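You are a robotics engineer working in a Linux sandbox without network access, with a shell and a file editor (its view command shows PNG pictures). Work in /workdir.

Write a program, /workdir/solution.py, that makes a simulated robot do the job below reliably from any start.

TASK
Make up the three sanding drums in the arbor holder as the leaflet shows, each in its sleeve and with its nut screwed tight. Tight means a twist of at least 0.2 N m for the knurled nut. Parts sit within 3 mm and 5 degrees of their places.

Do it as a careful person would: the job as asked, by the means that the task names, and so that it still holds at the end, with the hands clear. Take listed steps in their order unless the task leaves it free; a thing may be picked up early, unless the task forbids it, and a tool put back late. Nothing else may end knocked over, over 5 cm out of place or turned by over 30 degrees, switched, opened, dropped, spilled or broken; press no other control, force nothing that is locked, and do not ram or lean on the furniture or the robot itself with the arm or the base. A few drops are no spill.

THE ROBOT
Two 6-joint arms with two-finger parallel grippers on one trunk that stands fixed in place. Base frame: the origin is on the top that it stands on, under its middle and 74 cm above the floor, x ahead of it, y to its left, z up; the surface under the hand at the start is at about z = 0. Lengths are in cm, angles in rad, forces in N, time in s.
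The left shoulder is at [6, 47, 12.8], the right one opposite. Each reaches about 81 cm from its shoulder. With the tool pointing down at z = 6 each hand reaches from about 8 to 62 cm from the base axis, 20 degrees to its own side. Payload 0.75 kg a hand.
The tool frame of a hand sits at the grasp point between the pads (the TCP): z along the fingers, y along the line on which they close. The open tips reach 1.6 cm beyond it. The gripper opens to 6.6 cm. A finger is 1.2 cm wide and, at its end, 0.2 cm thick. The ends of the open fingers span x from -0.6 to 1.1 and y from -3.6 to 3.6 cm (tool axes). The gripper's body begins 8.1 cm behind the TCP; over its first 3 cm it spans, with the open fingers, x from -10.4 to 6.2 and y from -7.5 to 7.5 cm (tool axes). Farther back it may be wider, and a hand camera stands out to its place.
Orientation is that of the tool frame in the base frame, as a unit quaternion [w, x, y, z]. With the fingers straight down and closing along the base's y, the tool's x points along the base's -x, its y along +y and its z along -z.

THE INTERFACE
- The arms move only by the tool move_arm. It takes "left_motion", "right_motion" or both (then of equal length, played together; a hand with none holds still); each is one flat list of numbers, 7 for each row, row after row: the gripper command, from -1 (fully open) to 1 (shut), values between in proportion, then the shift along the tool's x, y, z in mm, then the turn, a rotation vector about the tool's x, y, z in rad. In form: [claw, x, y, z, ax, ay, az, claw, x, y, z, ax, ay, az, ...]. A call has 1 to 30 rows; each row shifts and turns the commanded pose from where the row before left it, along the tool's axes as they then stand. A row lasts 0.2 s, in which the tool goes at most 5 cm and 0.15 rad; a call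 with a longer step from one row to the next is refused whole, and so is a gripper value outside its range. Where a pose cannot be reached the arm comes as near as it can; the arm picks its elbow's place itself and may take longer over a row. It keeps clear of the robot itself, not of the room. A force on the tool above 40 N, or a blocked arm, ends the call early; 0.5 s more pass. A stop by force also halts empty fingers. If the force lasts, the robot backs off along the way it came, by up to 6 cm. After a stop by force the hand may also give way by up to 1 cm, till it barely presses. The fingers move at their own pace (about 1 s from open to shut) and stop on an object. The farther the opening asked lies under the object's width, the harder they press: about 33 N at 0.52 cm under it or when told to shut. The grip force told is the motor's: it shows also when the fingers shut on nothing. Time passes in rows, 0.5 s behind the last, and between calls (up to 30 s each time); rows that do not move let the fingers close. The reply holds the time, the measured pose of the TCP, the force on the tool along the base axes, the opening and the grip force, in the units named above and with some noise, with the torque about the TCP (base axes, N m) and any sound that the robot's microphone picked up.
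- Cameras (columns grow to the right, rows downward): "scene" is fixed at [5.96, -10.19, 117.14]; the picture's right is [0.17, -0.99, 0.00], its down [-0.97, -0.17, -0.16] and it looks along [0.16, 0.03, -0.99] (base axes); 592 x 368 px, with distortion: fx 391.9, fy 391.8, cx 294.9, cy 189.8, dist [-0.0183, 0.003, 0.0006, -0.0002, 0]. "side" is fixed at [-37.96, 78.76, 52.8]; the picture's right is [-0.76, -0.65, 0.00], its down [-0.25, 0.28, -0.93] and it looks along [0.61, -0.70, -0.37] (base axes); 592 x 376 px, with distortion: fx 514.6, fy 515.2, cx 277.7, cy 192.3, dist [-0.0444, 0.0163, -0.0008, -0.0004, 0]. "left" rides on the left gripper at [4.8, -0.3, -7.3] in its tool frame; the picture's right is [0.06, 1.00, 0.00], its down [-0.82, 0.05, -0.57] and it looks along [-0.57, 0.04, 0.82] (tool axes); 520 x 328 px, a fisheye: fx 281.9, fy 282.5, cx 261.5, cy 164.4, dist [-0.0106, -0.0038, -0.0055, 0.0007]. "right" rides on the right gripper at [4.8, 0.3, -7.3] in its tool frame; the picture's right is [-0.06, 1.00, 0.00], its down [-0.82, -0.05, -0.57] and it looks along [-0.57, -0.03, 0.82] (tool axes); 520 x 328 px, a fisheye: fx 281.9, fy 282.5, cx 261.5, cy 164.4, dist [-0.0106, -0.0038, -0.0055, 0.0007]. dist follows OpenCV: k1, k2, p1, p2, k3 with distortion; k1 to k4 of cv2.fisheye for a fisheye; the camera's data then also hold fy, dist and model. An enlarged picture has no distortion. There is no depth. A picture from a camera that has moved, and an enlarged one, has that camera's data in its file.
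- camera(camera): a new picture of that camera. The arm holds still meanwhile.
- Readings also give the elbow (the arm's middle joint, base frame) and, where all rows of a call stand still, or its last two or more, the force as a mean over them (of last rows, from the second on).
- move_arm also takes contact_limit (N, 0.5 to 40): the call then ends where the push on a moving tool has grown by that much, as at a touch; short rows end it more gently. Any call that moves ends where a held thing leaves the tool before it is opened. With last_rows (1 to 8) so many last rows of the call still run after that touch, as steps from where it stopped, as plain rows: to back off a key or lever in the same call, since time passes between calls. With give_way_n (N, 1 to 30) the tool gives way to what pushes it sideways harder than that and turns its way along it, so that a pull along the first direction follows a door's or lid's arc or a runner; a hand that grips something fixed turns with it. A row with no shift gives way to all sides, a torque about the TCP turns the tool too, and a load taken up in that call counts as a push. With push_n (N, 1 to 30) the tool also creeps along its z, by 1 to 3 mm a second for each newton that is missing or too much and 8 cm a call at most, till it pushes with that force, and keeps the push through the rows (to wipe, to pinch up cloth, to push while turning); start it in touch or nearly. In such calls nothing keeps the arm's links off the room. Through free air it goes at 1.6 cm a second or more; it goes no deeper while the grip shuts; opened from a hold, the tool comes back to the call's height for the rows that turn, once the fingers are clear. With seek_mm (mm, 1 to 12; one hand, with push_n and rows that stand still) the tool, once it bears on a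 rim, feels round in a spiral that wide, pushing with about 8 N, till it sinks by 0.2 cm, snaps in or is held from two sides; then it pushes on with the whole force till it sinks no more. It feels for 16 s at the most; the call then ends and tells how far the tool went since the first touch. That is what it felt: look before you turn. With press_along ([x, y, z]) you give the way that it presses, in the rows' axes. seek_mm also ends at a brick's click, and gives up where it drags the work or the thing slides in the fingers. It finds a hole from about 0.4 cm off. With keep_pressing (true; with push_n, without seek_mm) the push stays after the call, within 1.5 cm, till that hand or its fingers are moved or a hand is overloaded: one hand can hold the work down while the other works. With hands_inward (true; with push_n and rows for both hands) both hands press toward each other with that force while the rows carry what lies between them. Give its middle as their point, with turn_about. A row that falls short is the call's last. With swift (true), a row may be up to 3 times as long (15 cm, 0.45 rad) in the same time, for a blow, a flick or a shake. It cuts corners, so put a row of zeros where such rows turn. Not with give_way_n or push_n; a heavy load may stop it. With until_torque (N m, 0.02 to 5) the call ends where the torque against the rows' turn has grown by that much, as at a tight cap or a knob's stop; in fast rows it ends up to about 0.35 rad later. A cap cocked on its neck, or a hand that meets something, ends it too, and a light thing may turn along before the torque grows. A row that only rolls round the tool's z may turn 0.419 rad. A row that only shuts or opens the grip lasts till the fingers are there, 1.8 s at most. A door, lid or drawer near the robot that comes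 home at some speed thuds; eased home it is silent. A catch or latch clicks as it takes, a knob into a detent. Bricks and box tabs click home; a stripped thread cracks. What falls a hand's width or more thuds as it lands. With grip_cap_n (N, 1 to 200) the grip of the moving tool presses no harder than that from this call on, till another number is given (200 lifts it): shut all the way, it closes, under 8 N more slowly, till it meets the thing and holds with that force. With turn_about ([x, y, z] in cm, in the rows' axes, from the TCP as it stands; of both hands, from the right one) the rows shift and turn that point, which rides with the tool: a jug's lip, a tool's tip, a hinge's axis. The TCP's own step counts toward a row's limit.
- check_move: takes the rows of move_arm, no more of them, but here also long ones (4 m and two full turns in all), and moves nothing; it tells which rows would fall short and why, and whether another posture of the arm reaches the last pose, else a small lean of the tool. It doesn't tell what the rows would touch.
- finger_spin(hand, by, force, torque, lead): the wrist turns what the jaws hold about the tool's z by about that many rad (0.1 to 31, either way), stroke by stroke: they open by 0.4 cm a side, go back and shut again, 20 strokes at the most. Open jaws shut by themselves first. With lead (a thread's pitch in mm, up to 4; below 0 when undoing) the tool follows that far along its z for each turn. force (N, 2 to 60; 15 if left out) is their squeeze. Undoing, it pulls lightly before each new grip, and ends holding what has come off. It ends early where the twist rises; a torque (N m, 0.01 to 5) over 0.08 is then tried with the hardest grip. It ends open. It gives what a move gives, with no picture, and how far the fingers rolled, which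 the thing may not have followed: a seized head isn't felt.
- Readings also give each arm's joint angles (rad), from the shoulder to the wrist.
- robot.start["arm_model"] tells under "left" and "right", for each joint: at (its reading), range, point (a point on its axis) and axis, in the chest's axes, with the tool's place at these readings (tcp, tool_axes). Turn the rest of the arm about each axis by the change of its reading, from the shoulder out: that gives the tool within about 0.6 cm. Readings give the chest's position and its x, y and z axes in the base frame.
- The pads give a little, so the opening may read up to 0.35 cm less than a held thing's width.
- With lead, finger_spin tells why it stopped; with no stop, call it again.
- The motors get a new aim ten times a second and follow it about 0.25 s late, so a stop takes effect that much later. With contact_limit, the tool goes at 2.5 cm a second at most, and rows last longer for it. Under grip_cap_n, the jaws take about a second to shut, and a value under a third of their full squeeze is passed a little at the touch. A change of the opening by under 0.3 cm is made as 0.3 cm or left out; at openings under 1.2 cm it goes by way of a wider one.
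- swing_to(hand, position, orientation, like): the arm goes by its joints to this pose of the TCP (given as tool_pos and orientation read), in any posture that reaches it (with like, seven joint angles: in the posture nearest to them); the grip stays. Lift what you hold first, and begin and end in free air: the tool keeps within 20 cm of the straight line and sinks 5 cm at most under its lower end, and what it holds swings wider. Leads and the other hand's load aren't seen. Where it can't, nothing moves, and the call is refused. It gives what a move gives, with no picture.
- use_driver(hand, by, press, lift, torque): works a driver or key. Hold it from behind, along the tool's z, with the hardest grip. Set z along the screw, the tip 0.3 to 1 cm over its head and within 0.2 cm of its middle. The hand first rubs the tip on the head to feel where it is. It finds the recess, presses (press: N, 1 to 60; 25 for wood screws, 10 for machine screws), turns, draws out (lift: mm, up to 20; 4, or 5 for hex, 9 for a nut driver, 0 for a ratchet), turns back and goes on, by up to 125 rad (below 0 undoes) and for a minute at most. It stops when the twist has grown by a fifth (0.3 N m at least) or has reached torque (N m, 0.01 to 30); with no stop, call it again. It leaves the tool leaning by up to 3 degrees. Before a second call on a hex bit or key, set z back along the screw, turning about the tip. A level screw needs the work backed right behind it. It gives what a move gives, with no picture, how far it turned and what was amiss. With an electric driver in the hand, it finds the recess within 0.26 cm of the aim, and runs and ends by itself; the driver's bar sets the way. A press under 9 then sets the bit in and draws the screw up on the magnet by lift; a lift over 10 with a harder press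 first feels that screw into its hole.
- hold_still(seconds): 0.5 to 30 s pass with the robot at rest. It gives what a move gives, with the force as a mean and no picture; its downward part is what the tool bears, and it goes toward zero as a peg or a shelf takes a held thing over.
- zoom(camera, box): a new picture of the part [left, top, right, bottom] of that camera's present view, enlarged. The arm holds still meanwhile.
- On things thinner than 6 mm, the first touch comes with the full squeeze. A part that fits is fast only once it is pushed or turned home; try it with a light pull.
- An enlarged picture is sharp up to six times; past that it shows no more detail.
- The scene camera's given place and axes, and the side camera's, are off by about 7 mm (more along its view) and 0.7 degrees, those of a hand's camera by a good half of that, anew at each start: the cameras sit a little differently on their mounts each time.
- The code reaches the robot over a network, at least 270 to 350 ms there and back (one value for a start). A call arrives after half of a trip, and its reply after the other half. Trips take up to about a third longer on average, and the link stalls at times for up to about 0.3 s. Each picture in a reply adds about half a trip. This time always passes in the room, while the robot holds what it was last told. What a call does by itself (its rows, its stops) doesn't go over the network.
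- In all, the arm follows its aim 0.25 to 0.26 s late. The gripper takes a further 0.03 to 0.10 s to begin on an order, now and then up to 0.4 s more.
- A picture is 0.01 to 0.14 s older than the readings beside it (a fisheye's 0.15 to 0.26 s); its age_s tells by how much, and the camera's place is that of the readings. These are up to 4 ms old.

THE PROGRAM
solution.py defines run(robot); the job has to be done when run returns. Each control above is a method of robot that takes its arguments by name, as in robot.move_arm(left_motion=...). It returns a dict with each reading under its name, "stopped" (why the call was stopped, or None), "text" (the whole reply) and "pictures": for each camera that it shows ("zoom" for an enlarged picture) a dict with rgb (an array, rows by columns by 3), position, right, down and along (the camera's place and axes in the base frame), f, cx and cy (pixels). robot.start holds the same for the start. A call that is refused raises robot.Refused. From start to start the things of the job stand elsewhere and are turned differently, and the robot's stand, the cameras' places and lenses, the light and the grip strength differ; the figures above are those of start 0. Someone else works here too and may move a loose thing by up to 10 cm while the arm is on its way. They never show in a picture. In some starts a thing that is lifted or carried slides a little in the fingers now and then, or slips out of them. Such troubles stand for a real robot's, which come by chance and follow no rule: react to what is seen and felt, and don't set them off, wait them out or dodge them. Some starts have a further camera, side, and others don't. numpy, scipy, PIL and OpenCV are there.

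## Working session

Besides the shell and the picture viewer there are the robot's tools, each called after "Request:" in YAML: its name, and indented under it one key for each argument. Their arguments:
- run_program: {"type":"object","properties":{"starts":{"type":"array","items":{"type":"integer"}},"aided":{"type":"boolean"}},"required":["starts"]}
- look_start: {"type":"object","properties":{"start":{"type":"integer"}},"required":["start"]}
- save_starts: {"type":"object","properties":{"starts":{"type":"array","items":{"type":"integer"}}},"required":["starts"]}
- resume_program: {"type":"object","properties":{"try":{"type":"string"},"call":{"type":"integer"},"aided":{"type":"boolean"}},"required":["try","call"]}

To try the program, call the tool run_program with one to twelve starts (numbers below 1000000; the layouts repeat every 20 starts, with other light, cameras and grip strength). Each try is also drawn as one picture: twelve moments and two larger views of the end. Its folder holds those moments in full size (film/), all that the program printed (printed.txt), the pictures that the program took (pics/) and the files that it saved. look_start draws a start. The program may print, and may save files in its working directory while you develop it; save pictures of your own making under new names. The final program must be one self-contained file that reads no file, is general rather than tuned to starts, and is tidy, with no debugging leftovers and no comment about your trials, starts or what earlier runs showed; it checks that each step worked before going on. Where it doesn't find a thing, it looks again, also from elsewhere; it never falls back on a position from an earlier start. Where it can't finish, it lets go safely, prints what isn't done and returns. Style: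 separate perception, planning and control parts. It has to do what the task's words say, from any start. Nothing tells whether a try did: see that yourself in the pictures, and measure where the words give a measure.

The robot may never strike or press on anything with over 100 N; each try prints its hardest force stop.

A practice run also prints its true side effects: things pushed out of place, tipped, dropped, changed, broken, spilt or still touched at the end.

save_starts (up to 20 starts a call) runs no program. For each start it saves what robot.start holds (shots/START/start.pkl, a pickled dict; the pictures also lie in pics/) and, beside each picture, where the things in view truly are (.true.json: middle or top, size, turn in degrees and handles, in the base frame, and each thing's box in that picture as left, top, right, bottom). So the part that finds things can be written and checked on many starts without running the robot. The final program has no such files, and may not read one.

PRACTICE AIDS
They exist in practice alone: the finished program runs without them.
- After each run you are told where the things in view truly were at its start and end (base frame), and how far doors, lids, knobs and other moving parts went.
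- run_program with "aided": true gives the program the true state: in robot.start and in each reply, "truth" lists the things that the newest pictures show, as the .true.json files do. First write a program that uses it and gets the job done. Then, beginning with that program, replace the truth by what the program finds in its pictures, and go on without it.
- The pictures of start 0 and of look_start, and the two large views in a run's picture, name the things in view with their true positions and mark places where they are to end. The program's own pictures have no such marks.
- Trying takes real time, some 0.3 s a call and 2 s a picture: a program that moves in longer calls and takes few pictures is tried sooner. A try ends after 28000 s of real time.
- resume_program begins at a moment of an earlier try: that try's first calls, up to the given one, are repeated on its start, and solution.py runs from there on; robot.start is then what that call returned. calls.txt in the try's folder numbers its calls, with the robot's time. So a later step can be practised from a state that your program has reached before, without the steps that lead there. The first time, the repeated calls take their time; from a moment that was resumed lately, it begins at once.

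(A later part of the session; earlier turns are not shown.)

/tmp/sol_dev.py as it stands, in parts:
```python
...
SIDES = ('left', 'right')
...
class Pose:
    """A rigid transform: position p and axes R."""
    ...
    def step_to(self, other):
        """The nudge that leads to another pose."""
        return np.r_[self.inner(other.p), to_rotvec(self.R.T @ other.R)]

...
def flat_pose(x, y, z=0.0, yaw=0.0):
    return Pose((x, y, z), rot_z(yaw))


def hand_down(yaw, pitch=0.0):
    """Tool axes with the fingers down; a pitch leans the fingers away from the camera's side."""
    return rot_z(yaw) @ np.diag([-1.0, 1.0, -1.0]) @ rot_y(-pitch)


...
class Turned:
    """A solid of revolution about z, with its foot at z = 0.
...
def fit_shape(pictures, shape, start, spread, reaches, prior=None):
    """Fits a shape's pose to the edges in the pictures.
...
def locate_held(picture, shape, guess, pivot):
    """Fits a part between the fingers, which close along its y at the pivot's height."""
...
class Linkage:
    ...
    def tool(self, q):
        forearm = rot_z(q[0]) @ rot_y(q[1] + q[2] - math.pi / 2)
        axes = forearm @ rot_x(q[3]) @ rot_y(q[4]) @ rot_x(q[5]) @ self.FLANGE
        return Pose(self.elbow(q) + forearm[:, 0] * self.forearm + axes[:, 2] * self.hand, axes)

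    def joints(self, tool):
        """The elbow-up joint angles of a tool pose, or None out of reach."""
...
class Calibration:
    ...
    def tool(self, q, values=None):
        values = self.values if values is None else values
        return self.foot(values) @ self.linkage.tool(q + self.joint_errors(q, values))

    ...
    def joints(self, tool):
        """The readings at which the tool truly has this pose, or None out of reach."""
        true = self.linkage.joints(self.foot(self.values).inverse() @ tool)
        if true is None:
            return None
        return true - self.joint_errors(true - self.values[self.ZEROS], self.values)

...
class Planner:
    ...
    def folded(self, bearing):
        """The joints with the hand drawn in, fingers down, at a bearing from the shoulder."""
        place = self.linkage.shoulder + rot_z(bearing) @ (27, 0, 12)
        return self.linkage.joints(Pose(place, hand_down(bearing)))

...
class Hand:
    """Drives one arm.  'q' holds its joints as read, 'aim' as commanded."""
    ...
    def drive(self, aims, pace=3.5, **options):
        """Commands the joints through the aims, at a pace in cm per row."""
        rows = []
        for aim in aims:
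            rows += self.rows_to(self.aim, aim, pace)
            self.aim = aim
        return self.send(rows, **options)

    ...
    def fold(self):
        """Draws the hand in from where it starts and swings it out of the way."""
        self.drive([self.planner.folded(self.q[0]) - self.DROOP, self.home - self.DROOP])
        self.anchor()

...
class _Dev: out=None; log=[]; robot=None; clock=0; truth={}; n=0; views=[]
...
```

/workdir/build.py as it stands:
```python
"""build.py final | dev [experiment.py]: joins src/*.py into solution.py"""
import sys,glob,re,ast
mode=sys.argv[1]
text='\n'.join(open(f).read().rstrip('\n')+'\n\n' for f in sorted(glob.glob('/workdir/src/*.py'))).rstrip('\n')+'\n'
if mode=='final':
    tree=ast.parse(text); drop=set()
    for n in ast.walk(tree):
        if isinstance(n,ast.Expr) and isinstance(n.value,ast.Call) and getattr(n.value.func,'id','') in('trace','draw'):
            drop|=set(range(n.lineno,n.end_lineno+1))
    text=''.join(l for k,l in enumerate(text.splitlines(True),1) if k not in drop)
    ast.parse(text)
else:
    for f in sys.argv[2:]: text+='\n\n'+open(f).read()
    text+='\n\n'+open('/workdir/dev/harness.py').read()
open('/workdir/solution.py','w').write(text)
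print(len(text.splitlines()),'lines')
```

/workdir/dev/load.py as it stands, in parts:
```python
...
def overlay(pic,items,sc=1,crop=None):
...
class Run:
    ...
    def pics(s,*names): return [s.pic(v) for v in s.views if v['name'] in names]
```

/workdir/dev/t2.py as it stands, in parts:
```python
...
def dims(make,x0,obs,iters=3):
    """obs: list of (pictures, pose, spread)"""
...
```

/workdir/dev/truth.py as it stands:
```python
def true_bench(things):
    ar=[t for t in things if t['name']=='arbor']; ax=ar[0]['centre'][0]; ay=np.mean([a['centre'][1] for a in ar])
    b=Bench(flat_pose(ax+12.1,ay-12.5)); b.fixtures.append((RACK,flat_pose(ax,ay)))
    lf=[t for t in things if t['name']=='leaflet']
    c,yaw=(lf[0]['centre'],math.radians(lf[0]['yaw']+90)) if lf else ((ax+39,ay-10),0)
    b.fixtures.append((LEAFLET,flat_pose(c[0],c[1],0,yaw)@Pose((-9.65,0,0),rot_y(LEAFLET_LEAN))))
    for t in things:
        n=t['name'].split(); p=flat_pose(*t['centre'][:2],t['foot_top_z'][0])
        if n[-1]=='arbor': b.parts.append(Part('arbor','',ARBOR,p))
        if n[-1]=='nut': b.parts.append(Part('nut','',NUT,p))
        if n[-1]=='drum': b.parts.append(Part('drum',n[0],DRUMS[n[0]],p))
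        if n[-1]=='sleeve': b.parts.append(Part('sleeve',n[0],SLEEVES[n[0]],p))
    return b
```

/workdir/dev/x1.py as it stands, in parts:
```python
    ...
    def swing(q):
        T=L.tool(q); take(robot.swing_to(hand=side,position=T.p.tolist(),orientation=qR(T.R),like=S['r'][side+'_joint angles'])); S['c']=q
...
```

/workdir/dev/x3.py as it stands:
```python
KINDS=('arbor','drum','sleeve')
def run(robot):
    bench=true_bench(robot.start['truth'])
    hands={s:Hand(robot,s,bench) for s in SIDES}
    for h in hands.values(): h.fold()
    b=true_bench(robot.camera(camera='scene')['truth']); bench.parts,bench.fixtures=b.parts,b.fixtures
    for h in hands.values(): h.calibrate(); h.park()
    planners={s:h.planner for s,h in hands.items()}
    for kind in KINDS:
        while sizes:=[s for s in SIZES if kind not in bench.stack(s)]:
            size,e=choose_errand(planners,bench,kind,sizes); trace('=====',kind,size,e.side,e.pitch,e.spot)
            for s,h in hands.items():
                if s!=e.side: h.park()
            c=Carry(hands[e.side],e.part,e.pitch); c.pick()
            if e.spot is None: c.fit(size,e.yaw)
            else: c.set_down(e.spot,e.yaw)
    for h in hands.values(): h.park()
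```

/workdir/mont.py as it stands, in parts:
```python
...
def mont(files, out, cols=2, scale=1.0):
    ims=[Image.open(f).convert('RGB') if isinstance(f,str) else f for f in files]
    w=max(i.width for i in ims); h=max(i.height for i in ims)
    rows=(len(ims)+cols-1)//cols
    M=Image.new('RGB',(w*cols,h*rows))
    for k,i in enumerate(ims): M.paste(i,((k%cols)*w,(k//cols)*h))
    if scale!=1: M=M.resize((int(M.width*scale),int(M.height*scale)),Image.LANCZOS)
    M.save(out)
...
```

View /tmp/a.png

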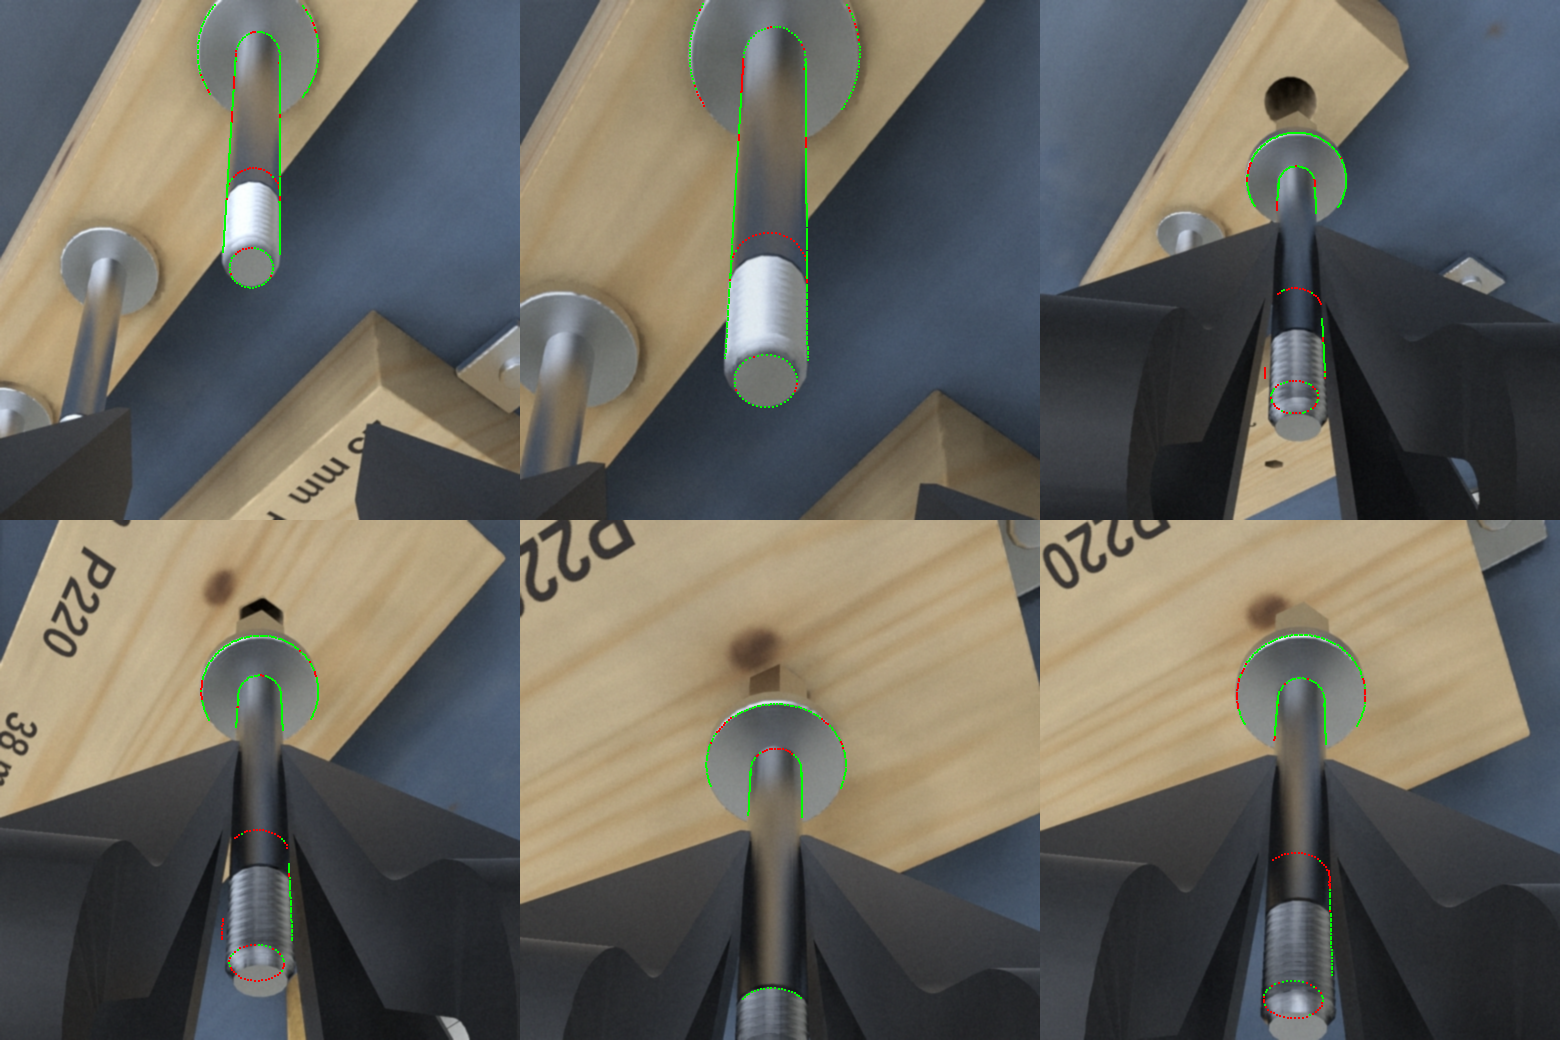

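```bash
cd /workdir/dev; cat > t7.py <<'E'
from t2 import *
r=Run('011_start1'); ps=r.pics('sight','hold','lowered')
mk=lambda x: Turned([(0,.4),(.2,.48),(2.4,.48),(2.4,1.1),(2.7,1.1),(2.7,.4),(8.92,.4),(9.04,.31),(9.2,.3)],-1,[(x[0],x[1]),(2.7,.4),(x[2],.4),(9.2,x[3])],[(2.7,8.9,x[4])],.04)
x0=[2.68,1.09,7.7,.3,.4]
x,P=dims(mk,x0,[(ps[:2],flat_pose(25.53,17.02,.4),[1,1,.001,.001,.001,.001])]); print(x.round(3).tolist(),P[0].p)
x[0]=2.68
ims=[overlay(p,[(mk(x),P[0])]) for p in ps[:2]]
for p in ps[2:]:
    g=p.tool@Pose((.28,0,.5),hand_down(0,.35).T)@Pose((0,0,-5.9))
    pivot=6.3; swing = np.eye(6); swing[0, 4], swing[1, 3] = -pivot, pivot
    spread = swing @ np.diag(np.square((0.2, 0.04, 0.2, 0.008, 0.08, 1e-4))) @ swing.T
    f=fit_shape([p],mk(x),g,spread,(.25,.15,.08,.05,.03,.03))
    print(p.name,p.call,np.linalg.solve(swing,g.step_to(f.pose))*[10,10,10,57,57,57],f.support,'tip',g.step_to(f.pose)[:3]*10)
    f2=locate_held(p,mk(x),g,6.3);print('      ',np.linalg.solve(swing,g.step_to(f2.pose))*[10,10,10,57,57,57],f2.support)
    ims.append(overlay(p,[(mk(x),f.pose)]))
mont(ims[:6],'/tmp/a.png',3,1)
E
python3 t7.py
```

```text
[2.653, 1.094, 7.757, 0.298, 0.399] [25.55 17.01  0.4 ]
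hold 61 [ 1.56  0.08 -1.79 -0.58 -1.46  0.  ] 0.28205128205128205 tip [ 3.17 -0.57 -1.79]
       [-1.51  0.07  2.4  -0.6  -9.42 -0.  ] 0.8805970149253731
hold 63 [-0.82  0.17 -0.11 -1.07 -4.47 -0.  ] 0.3172043010752688 tip [ 4.11 -1.02 -0.11]
       [-1.58  0.02  2.46 -0.45 -9.47 -0.  ] 0.8660714285714286
lowered 80 [ 1.25  0.03 -0.83 -0.22 -2.95 -0.  ] 0.5354609929078015 tip [ 4.51 -0.22 -0.83]
       [ 0.32  0.    1.01 -0.08 -6.17 -0.  ] 0.8793774319066148
hold 83 [-0.85 -0.03  1.28 -0.31 -5.15 -0.  ] 0.6867816091954023 tip [ 4.84 -0.38  1.28]
       [-1.16 -0.04  2.26 -0.22 -6.99 -0.  ] 0.9393939393939394
lowered 103 [-0.54 -0.12  2.03 -0.28 -4.39 -0.  ] 0.9792387543252595 tip [ 4.31 -0.43  2.03]
       [ 0.77 -0.03  0.94 -0.24 -4.03 -0.  ] 0.8812949640287769
hold 106 [-0.75 -0.14  2.24 -0.24 -4.55  0.  ] 0.9805013927576601 tip [ 4.28 -0.4   2.24]
       [-0.75 -0.14  2.25 -0.24 -4.55  0.  ] 0.9832869080779945
lowered 125 [ 1.18 -0.06  0.96  0.08 -1.54  0.  ] 0.7950530035335689 tip [2.88 0.03 0.96]
       [ 1.19 -0.07  0.95  0.08 -1.53 -0.  ] 0.8014184397163121
hold 128 [-0.41 -0.22  2.23  0.12 -2.45  0.  ] 0.9512195121951219 tip [ 2.3  -0.08  2.23]
       [-0.41 -0.22  2.23  0.12 -2.45  0.  ] 0.9512195121951219
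lowered 147 [-0.27 -0.28  0.03  0.41 -1.84 -0.  ] 0.7830188679245284 tip [1.77 0.17 0.03]
       [ 1.74 -0.09  1.23  0.03  2.39  0.  ] 0.8526315789473684
```

View /tmp/a.png

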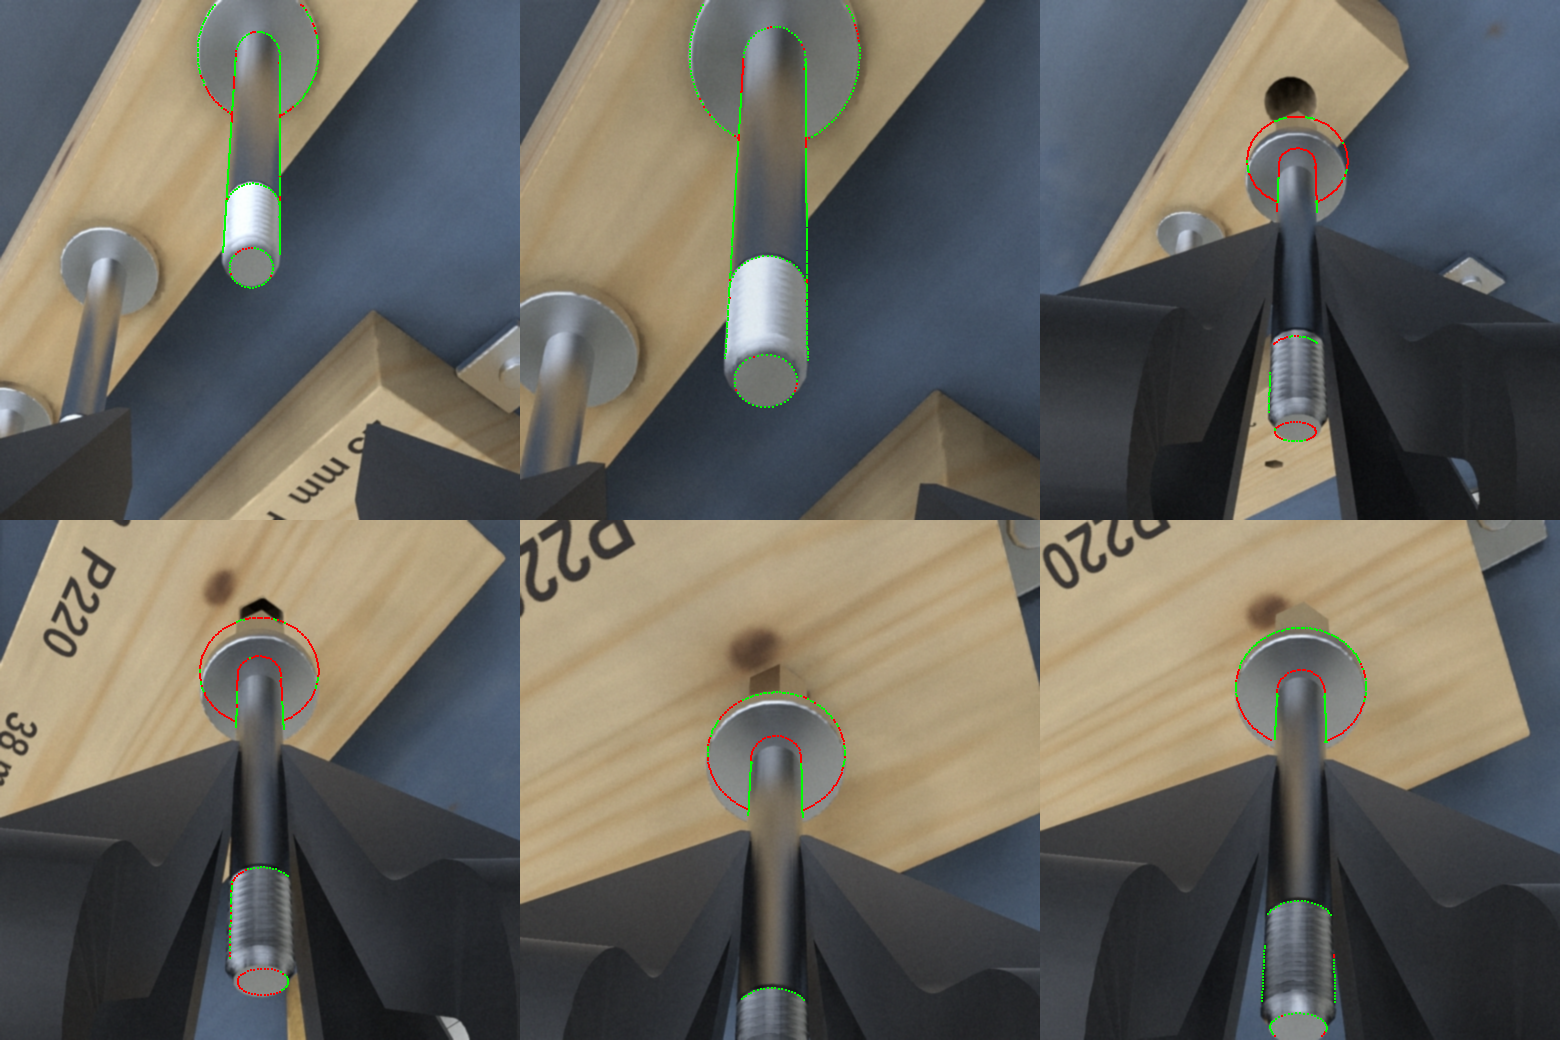

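```bash
cd /workdir; sed -n '/=====/,+32p' /tmp/replay/out.txt | sed 's/  */ /g; s/\[ /[/g; s/ \]/]/g'; cd dev; cat > t8.py <<'E'
from load import *
r=Run('011_start1')
for k in range(52,64):
    n,_,kw,rep=r.log[k]
    if n=='move_arm': print(k+1,rep['clock'],np.array(rep['left_tool_pos']),np.array(rep['left_joint angles'])[[0,1,3,4,5,6]].round(3).tolist(),rep['left_contact_force'],rep['left_finger_gap'],len(kw['left_motion'])//7)
print(r.log[59][3]['text'])
E
python3 t8.py; cat e4.py | head -50
```

```text
[49 115s] ===== arbor small left 0.350 None
[52 124s] sight arbor <[25.56 17. 0.29] tilt 0.1 yaw 0> moved [0.06 0. -0.11] 251 295
[54 127s] settle 2 [-0.52 -0.4 0.81]
[55 127s] sight arbor <[25.57 16.99 0.31] tilt 0.1 yaw -0> moved [0.01 -0.01 0.02] 242 283
[58 132s] settle 2 [0.02 -0.44 0.16]
[59 134s] gap 0.670 width 0.800
[61 136s] hold arbor [12.85 0. -0.64 0.28 -13.54 0.] 172 213 gap 0.670
[61 136s] shank [(-32, 0, 52), (-24, 0, 50), (-18, 0, 51), (-12, 3, 51), (-1, 5, 51), (-1, 5, 52), (0, 5, 52), (0, 5, 52), (8, 5, 52), (24, 0, 51)]
[63 140s] hold arbor [4.13 -0.07 0.78 -0.07 -7.04 -0.] 160 218 gap 0.670
[63 140s] shank [(-30, 0, 0), (-24, 0, 0), (-18, 0, 0), (-12, 0, 0), (-6, 0, 0), (0, 0, 0), (6, 0, 0), (12, 0, 0), (18, 0, 0), (24, 0, 0)]
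[64 140s] holder 0.067 [0.08 0.12 0.12 0.01 0. -0.03] 75 98
[69 146s] settle 5 [0.59 0.99 0.51]
[70 147s] lower [3.09 -2.38 14.36] F [0.5 -1.1 0.6]
[71 149s] lower [0.68 -0.47 9.11] F [0.3 0.4 0.3]
[72 150s] lower [1.01 0.14 8.4] F [-0.8 1.2 0.5]
[73 151s] lower [1.84 -0.24 5.55] F [1.5 -1.3 0.9]
[74 152s] lower [1.15 -0.65 4.03] F [0. -0.8 0.6]
[75 153s] lower [-0.22 0.33 -1.04] F [2.3 -0.8 0.1]
[76 154s] lower [-0.83 1. -1.85] F [-2.6 3.6 0.3]
[77 155s] lower [-0.46 0.6 -1.95] F [-0.2 2.3 4.2]
[78 156s] lower [1.54 -1.64 -2.45] F [0.9 0.4 5.6]
[79 157s] lower [3.48 -2.81 -2.77] F [3.8 -3.1 10.4]
[79 157s] left 2.123
[83 160s] hold arbor [-5.44 0.22 0.76 0.34 7.13 0.] 145 224 gap 0.670
[83 160s] shank [(-30, 0, 49), (-24, 0, 48), (-13, 8, 49), (-12, 6, 48), (-11, 7, 48), (4, 6, 48), (3, 7, 48), (9, 0, 49), (17, 0, 48), (24, 0, 49)]
[84 160s] holder 0.068 [-0.06 0.23 0.01 -0.04 -0.01 -0.04] 116 198
[88 166s] settle 4 [-0.85 -0.47 2.39]
[89 167s] lower [-0.5 -1.46 14.77] F [3. -3.6 1.1]
[90 169s] lower [-0.48 -0.12 11.38] F [1.6 -2.4 -0.3]
[91 170s] lower [-0.4 -1.2 11.54] F [2.1 -1.4 0.3]
[92 171s] lower [-0.2 -1.26 11.44] F [-0.4 -0.4 -0.5]
[93 172s] lower [-0.58 -1.82 11.] F [1.1 -1.6 1.7]
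[94 173s] lower [-2.36 0.11 6.93] F [-2.7 2. -0.4]
53 125.5 [25.58 17.55 13.25] [0.951, -0.161, 2.117, 0.08, 0.857, -0.023] [0.0, -0.8, 2.3] 2.82 2
54 126.6 [25.56 17.56 12.73] [0.951, -0.155, 2.129, 0.08, 0.838, -0.023] [1.4, -0.5, 2.0] 2.82 1
56 129.7 [25.63 17.64  7.53] [0.951, -0.068, 2.231, 0.091, 0.649, -0.033] [-0.2, -1.1, 1.6] 2.82 8
57 130.8 [25.67 17.68  7.08] [0.951, -0.058, 2.238, 0.089, 0.634, -0.035] [1.5, -1.1, 2.2] 2.82 1
58 131.8 [25.74 17.65  6.88] [0.949, -0.052, 2.239, 0.086, 0.627, -0.031] [0.7, -1.2, 1.2] 2.82 1
59 133.6 [25.79 17.73  6.79] [0.949, -0.052, 2.243, 0.079, 0.621, -0.024] [0.0, -0.4, 4.5] 0.67 3
60 135.8 [25.42 18.11 10.1 ] [0.951, -0.117, 2.178, 0.07, 0.78, -0.009] [0.3, 0.2, -3.1] 0.67 6
62 139.5 [37.57  8.92 12.12] [0.845, 0.438, 1.318, 0.087, 1.295, -0.154] [-2.1, 1.1, 0.6] 0.67 10
clock: 135.8
left_tool_pos: [25.42, 18.11, 10.1]
left_orientation: [0.12, 0.437, 0.886, -0.092]
left_contact_force: [0.3, 0.2, -3.1]
left_wrist_torque: [-0.04, -0.02, 0.04]
left_finger_gap: 0.67
left_grip_force: 32.9
left_joint angles: [0.951, -0.117, 0.0, 2.178, 0.07, 0.78, -0.009]
left_elbow: [7.41, 45.01, 43.3]
right_tool_pos: [29.05, -61.04, 24.86]
right_orientation: [0.001, 0.269, 0.963, 0.0]
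right_contact_force: [1.7, -1.9, 0.9]
right_wrist_torque: [0.05, 0.01, 0.06]
right_finger_gap: 6.59
right_grip_force: 0.0
right_joint angles: [-0.546, -0.295, 0.0, 1.812, 0.0, 1.621, -0.002]
right_elbow: [3.39, -45.41, 43.2]
left joints allow a turn about the tool's z of: [2.967, -2.967]
chest position: [0.01, 0.0, 12.81]
chest axes: [[1.0, 0.0, 0.0], [0.0, 1.0, 0.0], [0.0, 0.0, 1.0]]
OFF={'left':np.radians([0.94,-0.64,0.4,-3.49,1.19,0.05]),'right':np.radians([0.08,0.12,-0.05,-0.04,-2.77,1.17])}
SHIFT={'left':np.array([-.78,-.38,.12]),'right':np.array([.89,-.03,.09])}
def run(robot):
    from PIL import Image
    d=Dev(robot); f=open('out.txt','w')
    np.set_printoptions(precision=2,suppress=True,linewidth=170)
    def P(*a): print(*a,file=f,flush=True)
    def true(h):
        p,R=fk(h,fineq(d.last,h)+OFF[h]); return p-SHIFT[h],R
    def aim(h,p,R): return fk(h,ik(h,np.array(p)+SHIFT[h],R)-OFF[h]-[0,.02,.008,0,0,0])
    def swing(h,p,R):
        p,R=aim(h,p,R); d.call('swing_to',hand=h,position=list(map(float,p)),orientation=list(map(float,R2q(R))),like=d.last[h+'_joint angles']); d.cmd[h]=(p,R)
    def go(h,p,R,n=0,step=3):
        d.goto(h,*aim(h,p,R),frm='cmd',step=step)
        for i in range(n):
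            e=np.array(p)-true(h)[0]; d.goto(h,d.cmd[h][0]+e*.7,d.cmd[h][1],frm='cmd')
        P(h,p,true(h)[0],d.last['stopped'])
    def zoom(cam,pt,rad,name):
        c=Cam(d.call('camera',camera=cam)['pictures'][cam]); u=c.proj(np.array(pt,float))[0]; r=rad/np.linalg.norm(pt-c.t)*c.fx
        Hh,Ww=c.rgb.shape[:2]; r=min(r,Hh/2-1); u=np.clip(u,r+.1,[Ww-r-.1,Hh-r-.1])
        Image.fromarray(c.rgb).save(name+'_f.png')
        r=d.call('zoom',tag=name,camera=cam,box=[float(u[0]-r),float(u[1]-r),float(u[0]+r),float(u[1]+r)]); Image.fromarray(r['pictures']['zoom']['rgb']).save(name+'.png')
    def grip(h,g,**kw):
        d.grip[h]=g; r=d.send(h,[[g,0,0,0,0,0,0]],**kw); P('grip',r[h+'_finger_gap'],r[h+'_grip_force'])
    def own(h,name,z=2,rad=3.5):
        p,R=d.pose(h); zoom(h,p+R@[0.5,0,z],rad,name)
    h='left'; R=down(-1.3)
    swing(h,[12,14,16],R); swing('right',[28,-35,22],down(0))
    own(h,'fingers',0,4.2); grip(h,1); own(h,'shut',0,3); grip(h,0)
    go(h,[10.5,12,13],R,2); own(h,'over_arbor',7,4); go(h,[10.5,12,7],R,2,1); grip(h,1); own(h,'arbor0'); go(h,[10.5,12,16],R,0,1); own(h,'arbor1')
    go(h,[22,8,20],down(-1.57))
    Rr=down(1.57,-1.2)
    swing('right',[22,-10,20],down(1.57,-.6)); go('right',[22,-1,14],Rr,1)
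    P('R',Rr[:,2],Rr[:,0])
    zoom('right',np.array([22,8,15]),3,'tip1'); zoom('right',np.array([22,8,19]),8,'all1'); zoom('side',np.array([22,8,22]),14,'side1')
    go(h,[22,8,20],down(0)); zoom('right',np.array([22,8,15]),3,'tip2'); zoom('right',np.array([22,8,19]),8,'all2'); zoom('side',np.array([22,8,22]),14,'side2')
    go(h,[22,8,20],down(-1.57,-.5)); zoom('right',np.array([22,5.5,15]),3,'tip3')
    go(h,[22,8,20],down(-2.57)); zoom('side',np.array([22,8,22]),14,'side3')
    go(h,[22,8,20],down(-.9)); zoom('side',np.array([22,8,22]),14,'side4')
    go('right',[22,-20,22],down(1.57,-.6))
    go(h,[12,20,18],R); zoom(h,np.array([10.5,12,2.6]),2.5,'rackhole')
    h='right'
    for name,pt,yaw in (('nut',[19,-26.4,1.4],.8),('sleeve',[25.6,-42.7,5],.2),('lsleeve',[.7,-31.4,5],1.8)):
        R=down(yaw); go(h,[pt[0],pt[1],18],R); go(h,[pt[0],pt[1],pt[2]+3.5],R,2); own(h,name,3.5,3)
        Rp=down(yaw,-.7); go(h,np.array(pt)+R[:,0]*2+[0,0,3.5],Rp,1); own(h,name+'_side',3.5,3.5); go(h,[pt[0],pt[1],18],R)
    h='left'
    d.save()
```

```bash
cd /workdir; cat > dev/spy.py <<'E'
_MOVES=[]
_drive=Hand.drive
def _spy(self,aims,pace=3.5,**o):
    a0,q0=self.aim,self.q; prev=aims[-2] if len(aims)>1 else a0
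    r=_drive(self,aims,pace,**o); _MOVES.append((self.side,a0,q0,prev,self.aim,self.q,pace,self.load is not None,self.force,len(_Dev.log)))
    _pickle.dump(_MOVES,open('moves.pkl','wb')); return r
Hand.drive=_spy
E
python3 build.py dev dev/truth.py dev/x3.py dev/spy.py; python3 dev/replay.py runs/011_start1 >/dev/null; cat > dev/t9.py <<'E'
import pickle,numpy as np,sys
from PIL import Image,ImageDraw
np.set_printoptions(precision=1,suppress=True,linewidth=170)
M=pickle.load(open(sys.argv[1],'rb'))
for s,a0,q0,prev,a,q,pace,load,F,n in M:
    if s=='left' and n<82: print(n,'da',(a-prev)*1000,'dq',(q-q0)*1000 if pace<2 else '','lag',(a-q)*1000)
E
python3 dev/t9.py /tmp/replay/moves.pkl | sed 's/  */ /g; s/\[ /[/g; s/ \]/]/g'; python3 -c "import matplotlib; print(matplotlib.__version__)"
```

```text
1443 lines
1 da [1178.1 0. 0. 0. 0. 0.] dq lag [6.8 -14.9 -1.9 -5.2 -1.4 7.]
6 da [-1531.7 650.6 -593.8 -1.4 -256.8 7.2] dq lag [-3. -5.4 -24.5 0.5 -4.8 -1.8]
8 da [397.9 498.1 -658.4 -555.6 407.4 1596.5] dq lag [0.8 -0.5 -39.8 -11.3 13.4 -0.4]
10 da [-811.3 -51.9 97.5 1109.7 -38. -3233.1] dq lag [1.4 -20.4 -18.2 9.7 -1.1 -8.4]
12 da [480.2 -945.3 1421. -562. -1080.5 1646.2] dq lag [1.9 -20.4 0.1 -6.1 -10.4 7.8]
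14 da [35.8 800.4 -1254.8 -134.3 1050.1 -1285.9] dq lag [4. -10.2 -17.7 -3.6 1.3 -9.2]
16 da [324.8 -591.7 1010.3 -402.2 -722.7 2490.2] dq lag [2.6 -26.4 0.3 -5.1 -4.5 3.1]
18 da [-397. 692.9 -1362.3 700.4 967.8 107.8] dq lag [-3.6 -22. 1.6 7.3 -8.8 2.8]
20 da [-335.9 -709.4 1383.3 390.9 -976.7 -2542.7] dq lag [-9. -25.2 3.2 13.3 -6.1 -19.9]
22 da [390.4 650.1 -1273.2 -696.7 926.9 -103.] dq lag [4.5 -15.2 -6.7 -4.3 -1.6 -3.]
24 da [413.2 -104.7 448.8 -390.1 -287.7 3063.6] dq lag [2.2 -30.1 -7.1 -5.3 2.1 8.7]
26 da [1033.6 -889. 781.4 541.5 10.2 -1746.7] dq lag [5.5 -19.2 2.4 -1.7 -1.1 -3.]
50 da [-1501.4 124.4 293.5 -77.1 -745.6 16.] dq lag [-1.4 -2.1 2.2 -3.6 -10.4 4.]
53 da [0.8 18.1 21.7 -1. -31.8 4.9] dq [0.6 17.9 18.1 -2.7 -25.7 11.] lag [-0.3 -2.3 2.9 1.6 -12.5 -2.]
54 da [0.4 5.6 9.1 0.9 -13.8 -2.8] dq [-0.7 6.2 12.3 -0.3 -18.8 0.] lag [0.8 -2.9 -0.3 2.7 -7.4 -4.8]
56 da [-0.1 25.3 22.4 -1.3 -47.6 1.6] dq [0.3 87.3 101.6 -10.9 -189.3 10.] lag [-0.1 -1.9 -1.8 9.4 -6.2 -9.5]
57 da [0.1 10.8 5.7 5.2 -14.8 -5.5] dq [0.2 9.6 6.7 2.1 -15. 2.] lag [-0.2 -0.7 -2.7 12.5 -6. -17.]
58 da [-0. 4.1 1. 3.8 -4.3 -6.9] dq [0.2 6.1 0.9 2.4 -7. -4.] lag [-0.5 -2.7 -2.6 13.9 -3.3 -20.]
60 da [0.2 -24.2 -28.9 0.9 53. -1.2] dq [-0.7 -64.7 -64. 9.4 159.4 -15.] lag [0.8 -18.9 -22.5 0.8 3.8 -2.]
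62 da [-0.1 8. 32.4 -0.3 -40.4 1.1] dq lag [0.3 -1.3 -20.8 -0.3 1.6 -1.8]
65 da [-0.5 60. -60. 13.1 60. -60.] dq [0.4 64.6 -57.7 8.2 59.4 -51.] lag [-0.6 -5.9 -23.1 4.7 2.2 -10.8]
66 da [-0.8 36.8 -60. 7.4 60. -60.] dq [-0.5 35.7 -57.1 13.8 57.6 -65.] lag [-0.8 -4.8 -26. -1.7 4.6 -5.8]
67 da [-0.4 11.8 -42.6 -2.3 42.8 -60.] dq [0.1 14.3 -44.4 -5. 45.1 -55.] lag [-1.2 -7.3 -24.2 1. 2.4 -10.8]
68 da [-0.4 1.8 -11.5 1.2 11.3 -60.] dq [-0.6 4.4 -15.7 3.8 11.1 -67.] lag [-1. -9.8 -20. -1.6 2.6 -3.8]
69 da [-0. -1.2 -0.5 -1.4 3.5 -60.] dq [0.2 1.3 -7.5 -3.9 11.9 -56.] lag [-1.3 -12.3 -13. 0.9 -5.8 -7.8]
70 da [-0. 3.8 17.1 -0. -20.9 0.1] dq [0.3 1.5 4.2 -1.9 -21.1 -1.] lag [-1.7 -10.1 -0.1 2.8 -5.6 -6.6]
71 da [-0.3 -0.5 9.5 1.9 -2.8 -108.2] dq [0.2 2.3 14.1 0.1 -5. -105.] lag [-2.2 -12.9 -4.7 4.5 -3.4 -9.9]
72 da [-0.4 -0.1 8.6 1.8 -8. -55.7] dq [-0.9 1. 0.7 5.7 0.1 -56.] lag [-1.7 -13.9 3.1 0.7 -11.5 -9.6]
73 da [0. -0.3 9. -1. -9.1 -27.7] dq [0.5 0.2 9.2 1.2 -13.7 -28.] lag [-2.2 -14.4 2.9 -1.5 -6.9 -9.3]
74 da [-0.2 0.5 7.6 -1.6 -6.4 -13.7] dq [0.1 0.4 4.5 -2.9 -4.8 -14.] lag [-2.6 -14.3 6. -0.2 -8.6 -8.9]
75 da [-0.3 0.8 7.1 -0.1 -6.3 -6.6] dq [-0.6 0.4 16.6 -0.3 -13.6 -5.] lag [-2.2 -13.9 -3.5 -0.1 -1.3 -10.6]
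76 da [-0. 2.4 4.3 -0. -6.8 -4.1] dq [0. -0.6 3.8 0. -0.9 -7.] lag [-2.3 -10.9 -3. -0.1 -7.1 -7.7]
77 da [-0. 3. 3.3 -0. -7.5 -0.6] dq [-0.1 0.2 -0. 0.3 -2.1 0.] lag [-2.2 -8. 0.3 -0.5 -12.5 -8.2]
78 da [0. 3. 3.4 -0.2 -6.6 -0.6] dq [0.1 0.9 -0.1 0. -11.5 0.] lag [-2.2 -5.9 3.8 -0.7 -7.6 -8.8]
79 da [-0. 1.8 5.4 -0. -7.2 0.] dq [1.3 -0.2 1.3 0.1 -9.6 -2.] lag [-3.5 -3.9 7.9 -0.8 -5.2 -6.8]
81 da [0.1 -6.7 -35.3 0. 41.9 -0.3] dq [0.9 0.3 -42. -0.4 78.8 -2.] lag [-4.2 -19.7 -17.3 -0.3 -1.4 -5.3]Traceback (most recent call last):
  File "<string>", line 1, in <module>
    import matplotlib; print(matplotlib.__version__)
    ^^^^^^^^^^^^^^^^^
ModuleNotFoundError: No module named 'matplotlib'
```

```bash
cd /workdir; cat dev/x1.py dev/x2.py; for r in runs/009_start0 runs/010_start1 runs/010_start4; do wc -l $r/calls.txt; done; head -30 runs/009_start0/out.txt | cut -c1-170
```

```text
def qR(R): return [float(v) for v in np.roll(Rotation.from_matrix(R).as_quat(),1)]
def run(robot):
  for side,sg in (('left',1),('right',-1)):
    L=Linkage(robot.start,side); S={}
    def take(r): S['q']=L.read(r[side+'_joint angles'],r[side+'_tool_pos']); S['r']=r
    def swing(q):
        T=L.tool(q); take(robot.swing_to(hand=side,position=T.p.tolist(),orientation=qR(T.R),like=S['r'][side+'_joint angles'])); S['c']=q
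    def go(qs):
        rows=[]
        for q in qs:
            s=L.tool(S['c']).step_to(L.tool(q)); n=int(max(np.linalg.norm(s[:3])/4,np.linalg.norm(s[3:])/.13))+1; a=S['c']
            for k in range(n):
                s=L.tool(a+(q-a)*k/n).step_to(L.tool(a+(q-a)*(k+1)/n)); rows.append([-1,*(s[:3]*10),*s[3:]])
            S['c']=q
        for k in range(0,len(rows),30): take(robot.move_arm(**{side+'_motion':np.ravel(rows[k:k+30]).tolist()}))
    take(robot.start)
    for r,pitch,z in ((38,0,19),(50,0,19),(55.5,0,15),(60,.45,19)):
        a=-sg*1.25; T=Pose(np.array([6+r*math.cos(a),sg*47+r*math.sin(a),z]),hand_down(a,pitch)); rot=rot_z(a)
        q0=L.joints(T)
        def err(T=T): return (L.tool(S['q']).outer([0,0,4])-T.outer([0,0,4]))@rot*10
        (swing if r==38 else lambda q:go([q]))(q0-[0,.02,.01,0,0,0]); trace(side,r,'q',q0,'arrive',err())
        # A: plain corrections, then steps
        o=[]
        for i in range(5): go([S['c']+.7*(q0-S['q'])]); o.append(err())
        trace(' A',*o); o=[]
        for k in range(1,6):
            T1=T.raised(-.2*k); q1=L.joints(T1); qp=L.joints(T.raised(-.2*(k-1)))
            go([S['c']+q1-qp+.5*(qp-S['q'])]); o.append(err(T1))
        trace('   steps',*o)
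        # B: repeated strokes
        for rate in (.25,):
            def stroke(off,depth):
                top=L.joints(T.raised(1.0))+off; n=int(round((1.0+depth)/rate))
                go([top+np.array([sg*.03,-.02,-.02,.02,.02,.03])*k for k in (1,1,.5,0,0)]+[L.joints(T.raised(1.0-(1.0+depth)*k/n))+off for k in range(1,n+1)])
            off=-np.array([0,.01,0,0,0,0]); o=[]
            for i in range(6):
                stroke(off,0); o.append(err())
                if i<3: off=off+q0-S['q']
            trace(' B',*o); o=[]
            for d in (.25,.5,.75,1.0): stroke(off,d); o.append(err(T.raised(-d)))
            trace('   deep',*o,'off',off*1000); o=[]
            for k in range(4): take(robot.hold_still(seconds=2)); o.append(err(T.raised(-1)))
            trace('   creep',*o)
    go([L.joints(Pose((28,sg*55,24),hand_down(0)))])
def run(robot):
  hands=[Hand(robot,s) for s in SIDES]
  for h in hands: h.park()
  for h in hands:
    L=h.linkage; sg=h.outward; tip=np.array([0,0,4.])
    for r,pitch,z in ((38,0,17),(50,0,17),(55.5,0,14),(58,.4,17)):
        a=-sg*1.15; T=Pose(np.array([6+r*math.cos(a),sg*47+r*math.sin(a),z]),hand_down(a,pitch)); rot=rot_z(a)
        q0=L.joints(T)
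        def err(): return (L.tool(h.q).outer(tip)-T.outer(tip))@rot*10
        if r==38: h.drive([h.folded(a)])
        h.drive([L.joints(T.raised(2))-h.DROOP]); h.drive([q0-h.DROOP],1); trace(h.side,r,'q',q0,'arrive',err())
        o=[]
        for i in range(2): h.drive([h.aim+.7*(q0-h.q)]); o.append(err())
        trace(' coarse',*o); o=[]
        for i in range(10):
            J=L.jacobian(h.q,tip)[:2,3:5]; d=np.linalg.solve(J,(T.outer(tip)-L.tool(h.q).outer(tip))[:2])
            h.drive([h.aim+np.r_[0,0,0,.6*d,0]]); o.append(err())
        trace(' fine',*o); o=[]; qs=[]; J=L.jacobian(h.q,tip); e0=err(); qa=h.q
        for i in range(8):
            h.drive([h.aim+np.array([0,.2/r,0,0,0,0])]); o.append(err()); qs.append(((h.q-qa)*1000).round(0))
        trace(' q2 only',*o); trace('    dq',*qs)
    h.park()
100 runs/009_start0/calls.txt
186 runs/010_start1/calls.txt
186 runs/010_start4/calls.txt
[1 2s] left 38 q [-1.25  0.07  1.61  0.    1.46  0.  ] arrive [-3.24  1.08  2.99]
[6 8s]  A [-1.14  0.99  1.11] [0.36 0.53 0.51] [1.24 0.44 0.12] [1.42 0.32 0.47] [ 1.71 -0.18  0.6 ]
[11 13s]    steps [ 2.29 -1.66  0.69] [ 1.41 -2.03  0.19] [ 0.38 -0.98 -1.01] [-0.11 -1.04 -0.48] [ 0.57  0.   -0.61]
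[17 29s]  B [-1.07  2.71  2.2 ] [ 0.38 -1.67 -1.69] [-0.15  0.29 -0.85] [-0.04  0.69  0.49] [-0.33  0.23  2.08] [0.21 0.5  2.27]
[21 41s]    deep [ 0.37 -0.02  2.12] [-1.66  0.47  1.8 ] [0.3  0.81 2.1 ] [-0.79  1.58  1.98] off [-2.21 -9.57 -1.7  -1.71 -1.47 -3.75]
[25 53s]    creep [-1.13  1.37  1.67] [-1.48  1.11  1.26] [-1.72  1.02  0.41] [-2.    0.9   0.12]
[26 54s] left 50 q [-1.25  0.52  0.94  0.    1.68  0.  ] arrive [-6.04  1.77  2.91]
[31 60s]  A [-0.49  1.47  1.  ] [0.2  1.19 0.86] [ 1.21 -0.06  0.31] [ 3.63 -0.99  0.03] [ 2.58 -2.66 -0.79]
[36 65s]    steps [ 1.11 -2.26 -3.79] [ 0.07 -1.15 -5.39] [ 0.5  -0.69 -3.59] [ 0.45 -0.56 -1.61] [-0.25 -0.44 -0.91]
[42 81s]  B [-1.46  2.9   0.09] [ 0.19 -1.02 -1.19] [ 1.03 -0.22 -1.4 ] [ 0.37  0.2  -3.63] [ 0.12  0.69 -2.62] [-0.48  0.74 -3.1 ]
[46 93s]    deep [-0.61  1.87 -1.8 ] [ 0.14  0.98 -2.11] [-1.15  0.01 -3.59] [ 0.27  1.11 -2.19] off [ -1.96 -17.3    3.82  -2.46  -4.92  -6.81]
[50 105s]    creep [ 0.06  0.99 -2.51] [-0.11  0.8  -2.6 ] [-0.15  0.71 -2.7 ] [-0.07  0.59 -2.5 ]
[51 106s] left 55.500 q [-1.25  0.83  0.53  0.    1.78  0.  ] arrive [-1.3   1.01  6.7 ]
[56 111s]  A [2.41 0.92 0.59] [-0.43  1.02 -4.21] [-1.46  0.49 -0.11] [0.22 0.55 2.78] [  1.37  -0.31 -10.69]
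[61 116s]    steps [ 0.79  0.18 -6.59] [ 0.56  0.05 -3.19] [-0.15  0.2  -0.42] [0.24 0.11 0.31] [-0.32 -0.91 -0.39]
[67 133s]  B [ -1.77   2.47 -16.06] [ 1.06 -1.53  1.69] [-1.25  1.56 -1.11] [-0.28 -1.13  1.39] [-0.44 -1.07  0.1 ] [ 0.21 -2.42  2.  ]
[71 146s]    deep [-0.74 -0.67 -0.31] [ 0.99 -1.73  8.6 ] [0.56 0.48 0.88] [ 0.64 -0.51  1.01] off [ -2.69 -35.84  -3.74  -3.95  -1.54  -6.83]
[75 157s]    creep [ 0.44 -0.66  1.11] [ 0.33 -0.73  1.39] [ 0.3  -0.82  1.72] [ 0.27 -0.88  1.98]
[76 159s] left 60 q [-1.25  0.58  0.91 -0.    1.2   0.  ] arrive [ 1.19 -0.11 -6.53]
[81 164s]  A [ 0.54 -1.08 -2.82] [-0.76 -1.22 -3.68] [-1.3  -1.52  0.9 ] [ 1.04 -1.32  2.08] [ 0.71  0.19 -0.35]
[86 169s]    steps [-0.09  0.98  0.19] [-0.06  1.17  2.22] [-0.04  1.26  0.2 ] [-0.02  1.53  1.7 ] [0.64 1.78 1.75]
[92 185s]  B [-1.27  2.94 -5.42] [ 0.63 -1.8   4.62] [-0.74  1.19 -1.97] [-0.29  0.72 -3.75] [ 0.51 -0.92 -0.77] [-0.27  1.04 -3.44]
[96 198s]    deep [ 0.07  0.48 -2.83] [ 0.81 -0.02 -3.36] [-0.03  0.15 -3.83] [ 0.9  -1.43 -1.26] off [ -4.7  -15.44   4.     2.95 -10.36 -10.8 ]
[100 209s]    creep [ 0.58 -1.37 -2.99] [ 0.33 -1.3  -3.41] [ 0.02 -1.18 -3.74] [-0.12 -1.14 -3.9 ]
[100 209s] REFUSED move_arm row 1 steps farther than a row can; nothing moved
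[101 209s] Traceback (most recent call last):
  File "solution.py", line 709, in run
    try: _run(_Logged(robot))
         ~~~~^^^^^^^^^^^^^^^^
  File "solution.py", line 669, in run
```

```bash
cd /workdir; cat > dev/x4.py <<'E'
def run(robot):
  bench=true_bench(robot.start['truth'])
  hands=[Hand(robot,s,bench) for s in SIDES]
  for h in hands: h.fold()
  for h in hands:
    L=h.linkage; sg=np.sign(L.shoulder[1])
    for r,pitch,z in ((25,0.2,20),(35,0.35,18),(45,0,18),(52,0.2,18),(59,.4,18)):
        a=-sg*1.2; T=Pose(np.array([6+r*math.cos(a),sg*47+r*math.sin(a),z]),hand_down(a,pitch))
        q0=L.joints(T)-h.DROOP
        if r==25: h.drive([h.planner.folded(a)])
        h.drive([q0])
        d=np.array([.02,.025,-.035,.04,.04,.05]); e=np.array([.02,.025,.035,.04,-.04,.05])
        for step,pace in ((d,.5),(-d,.5),(e,.5),(-e,.5),(d,1.2),(-d,1.2)): h.drive([q0+step],pace)
    h.drive([h.planner.folded(a),h.home])
E
python3 build.py dev dev/truth.py dev/x4.py dev/spy.py
```

```text
1440 lines
```

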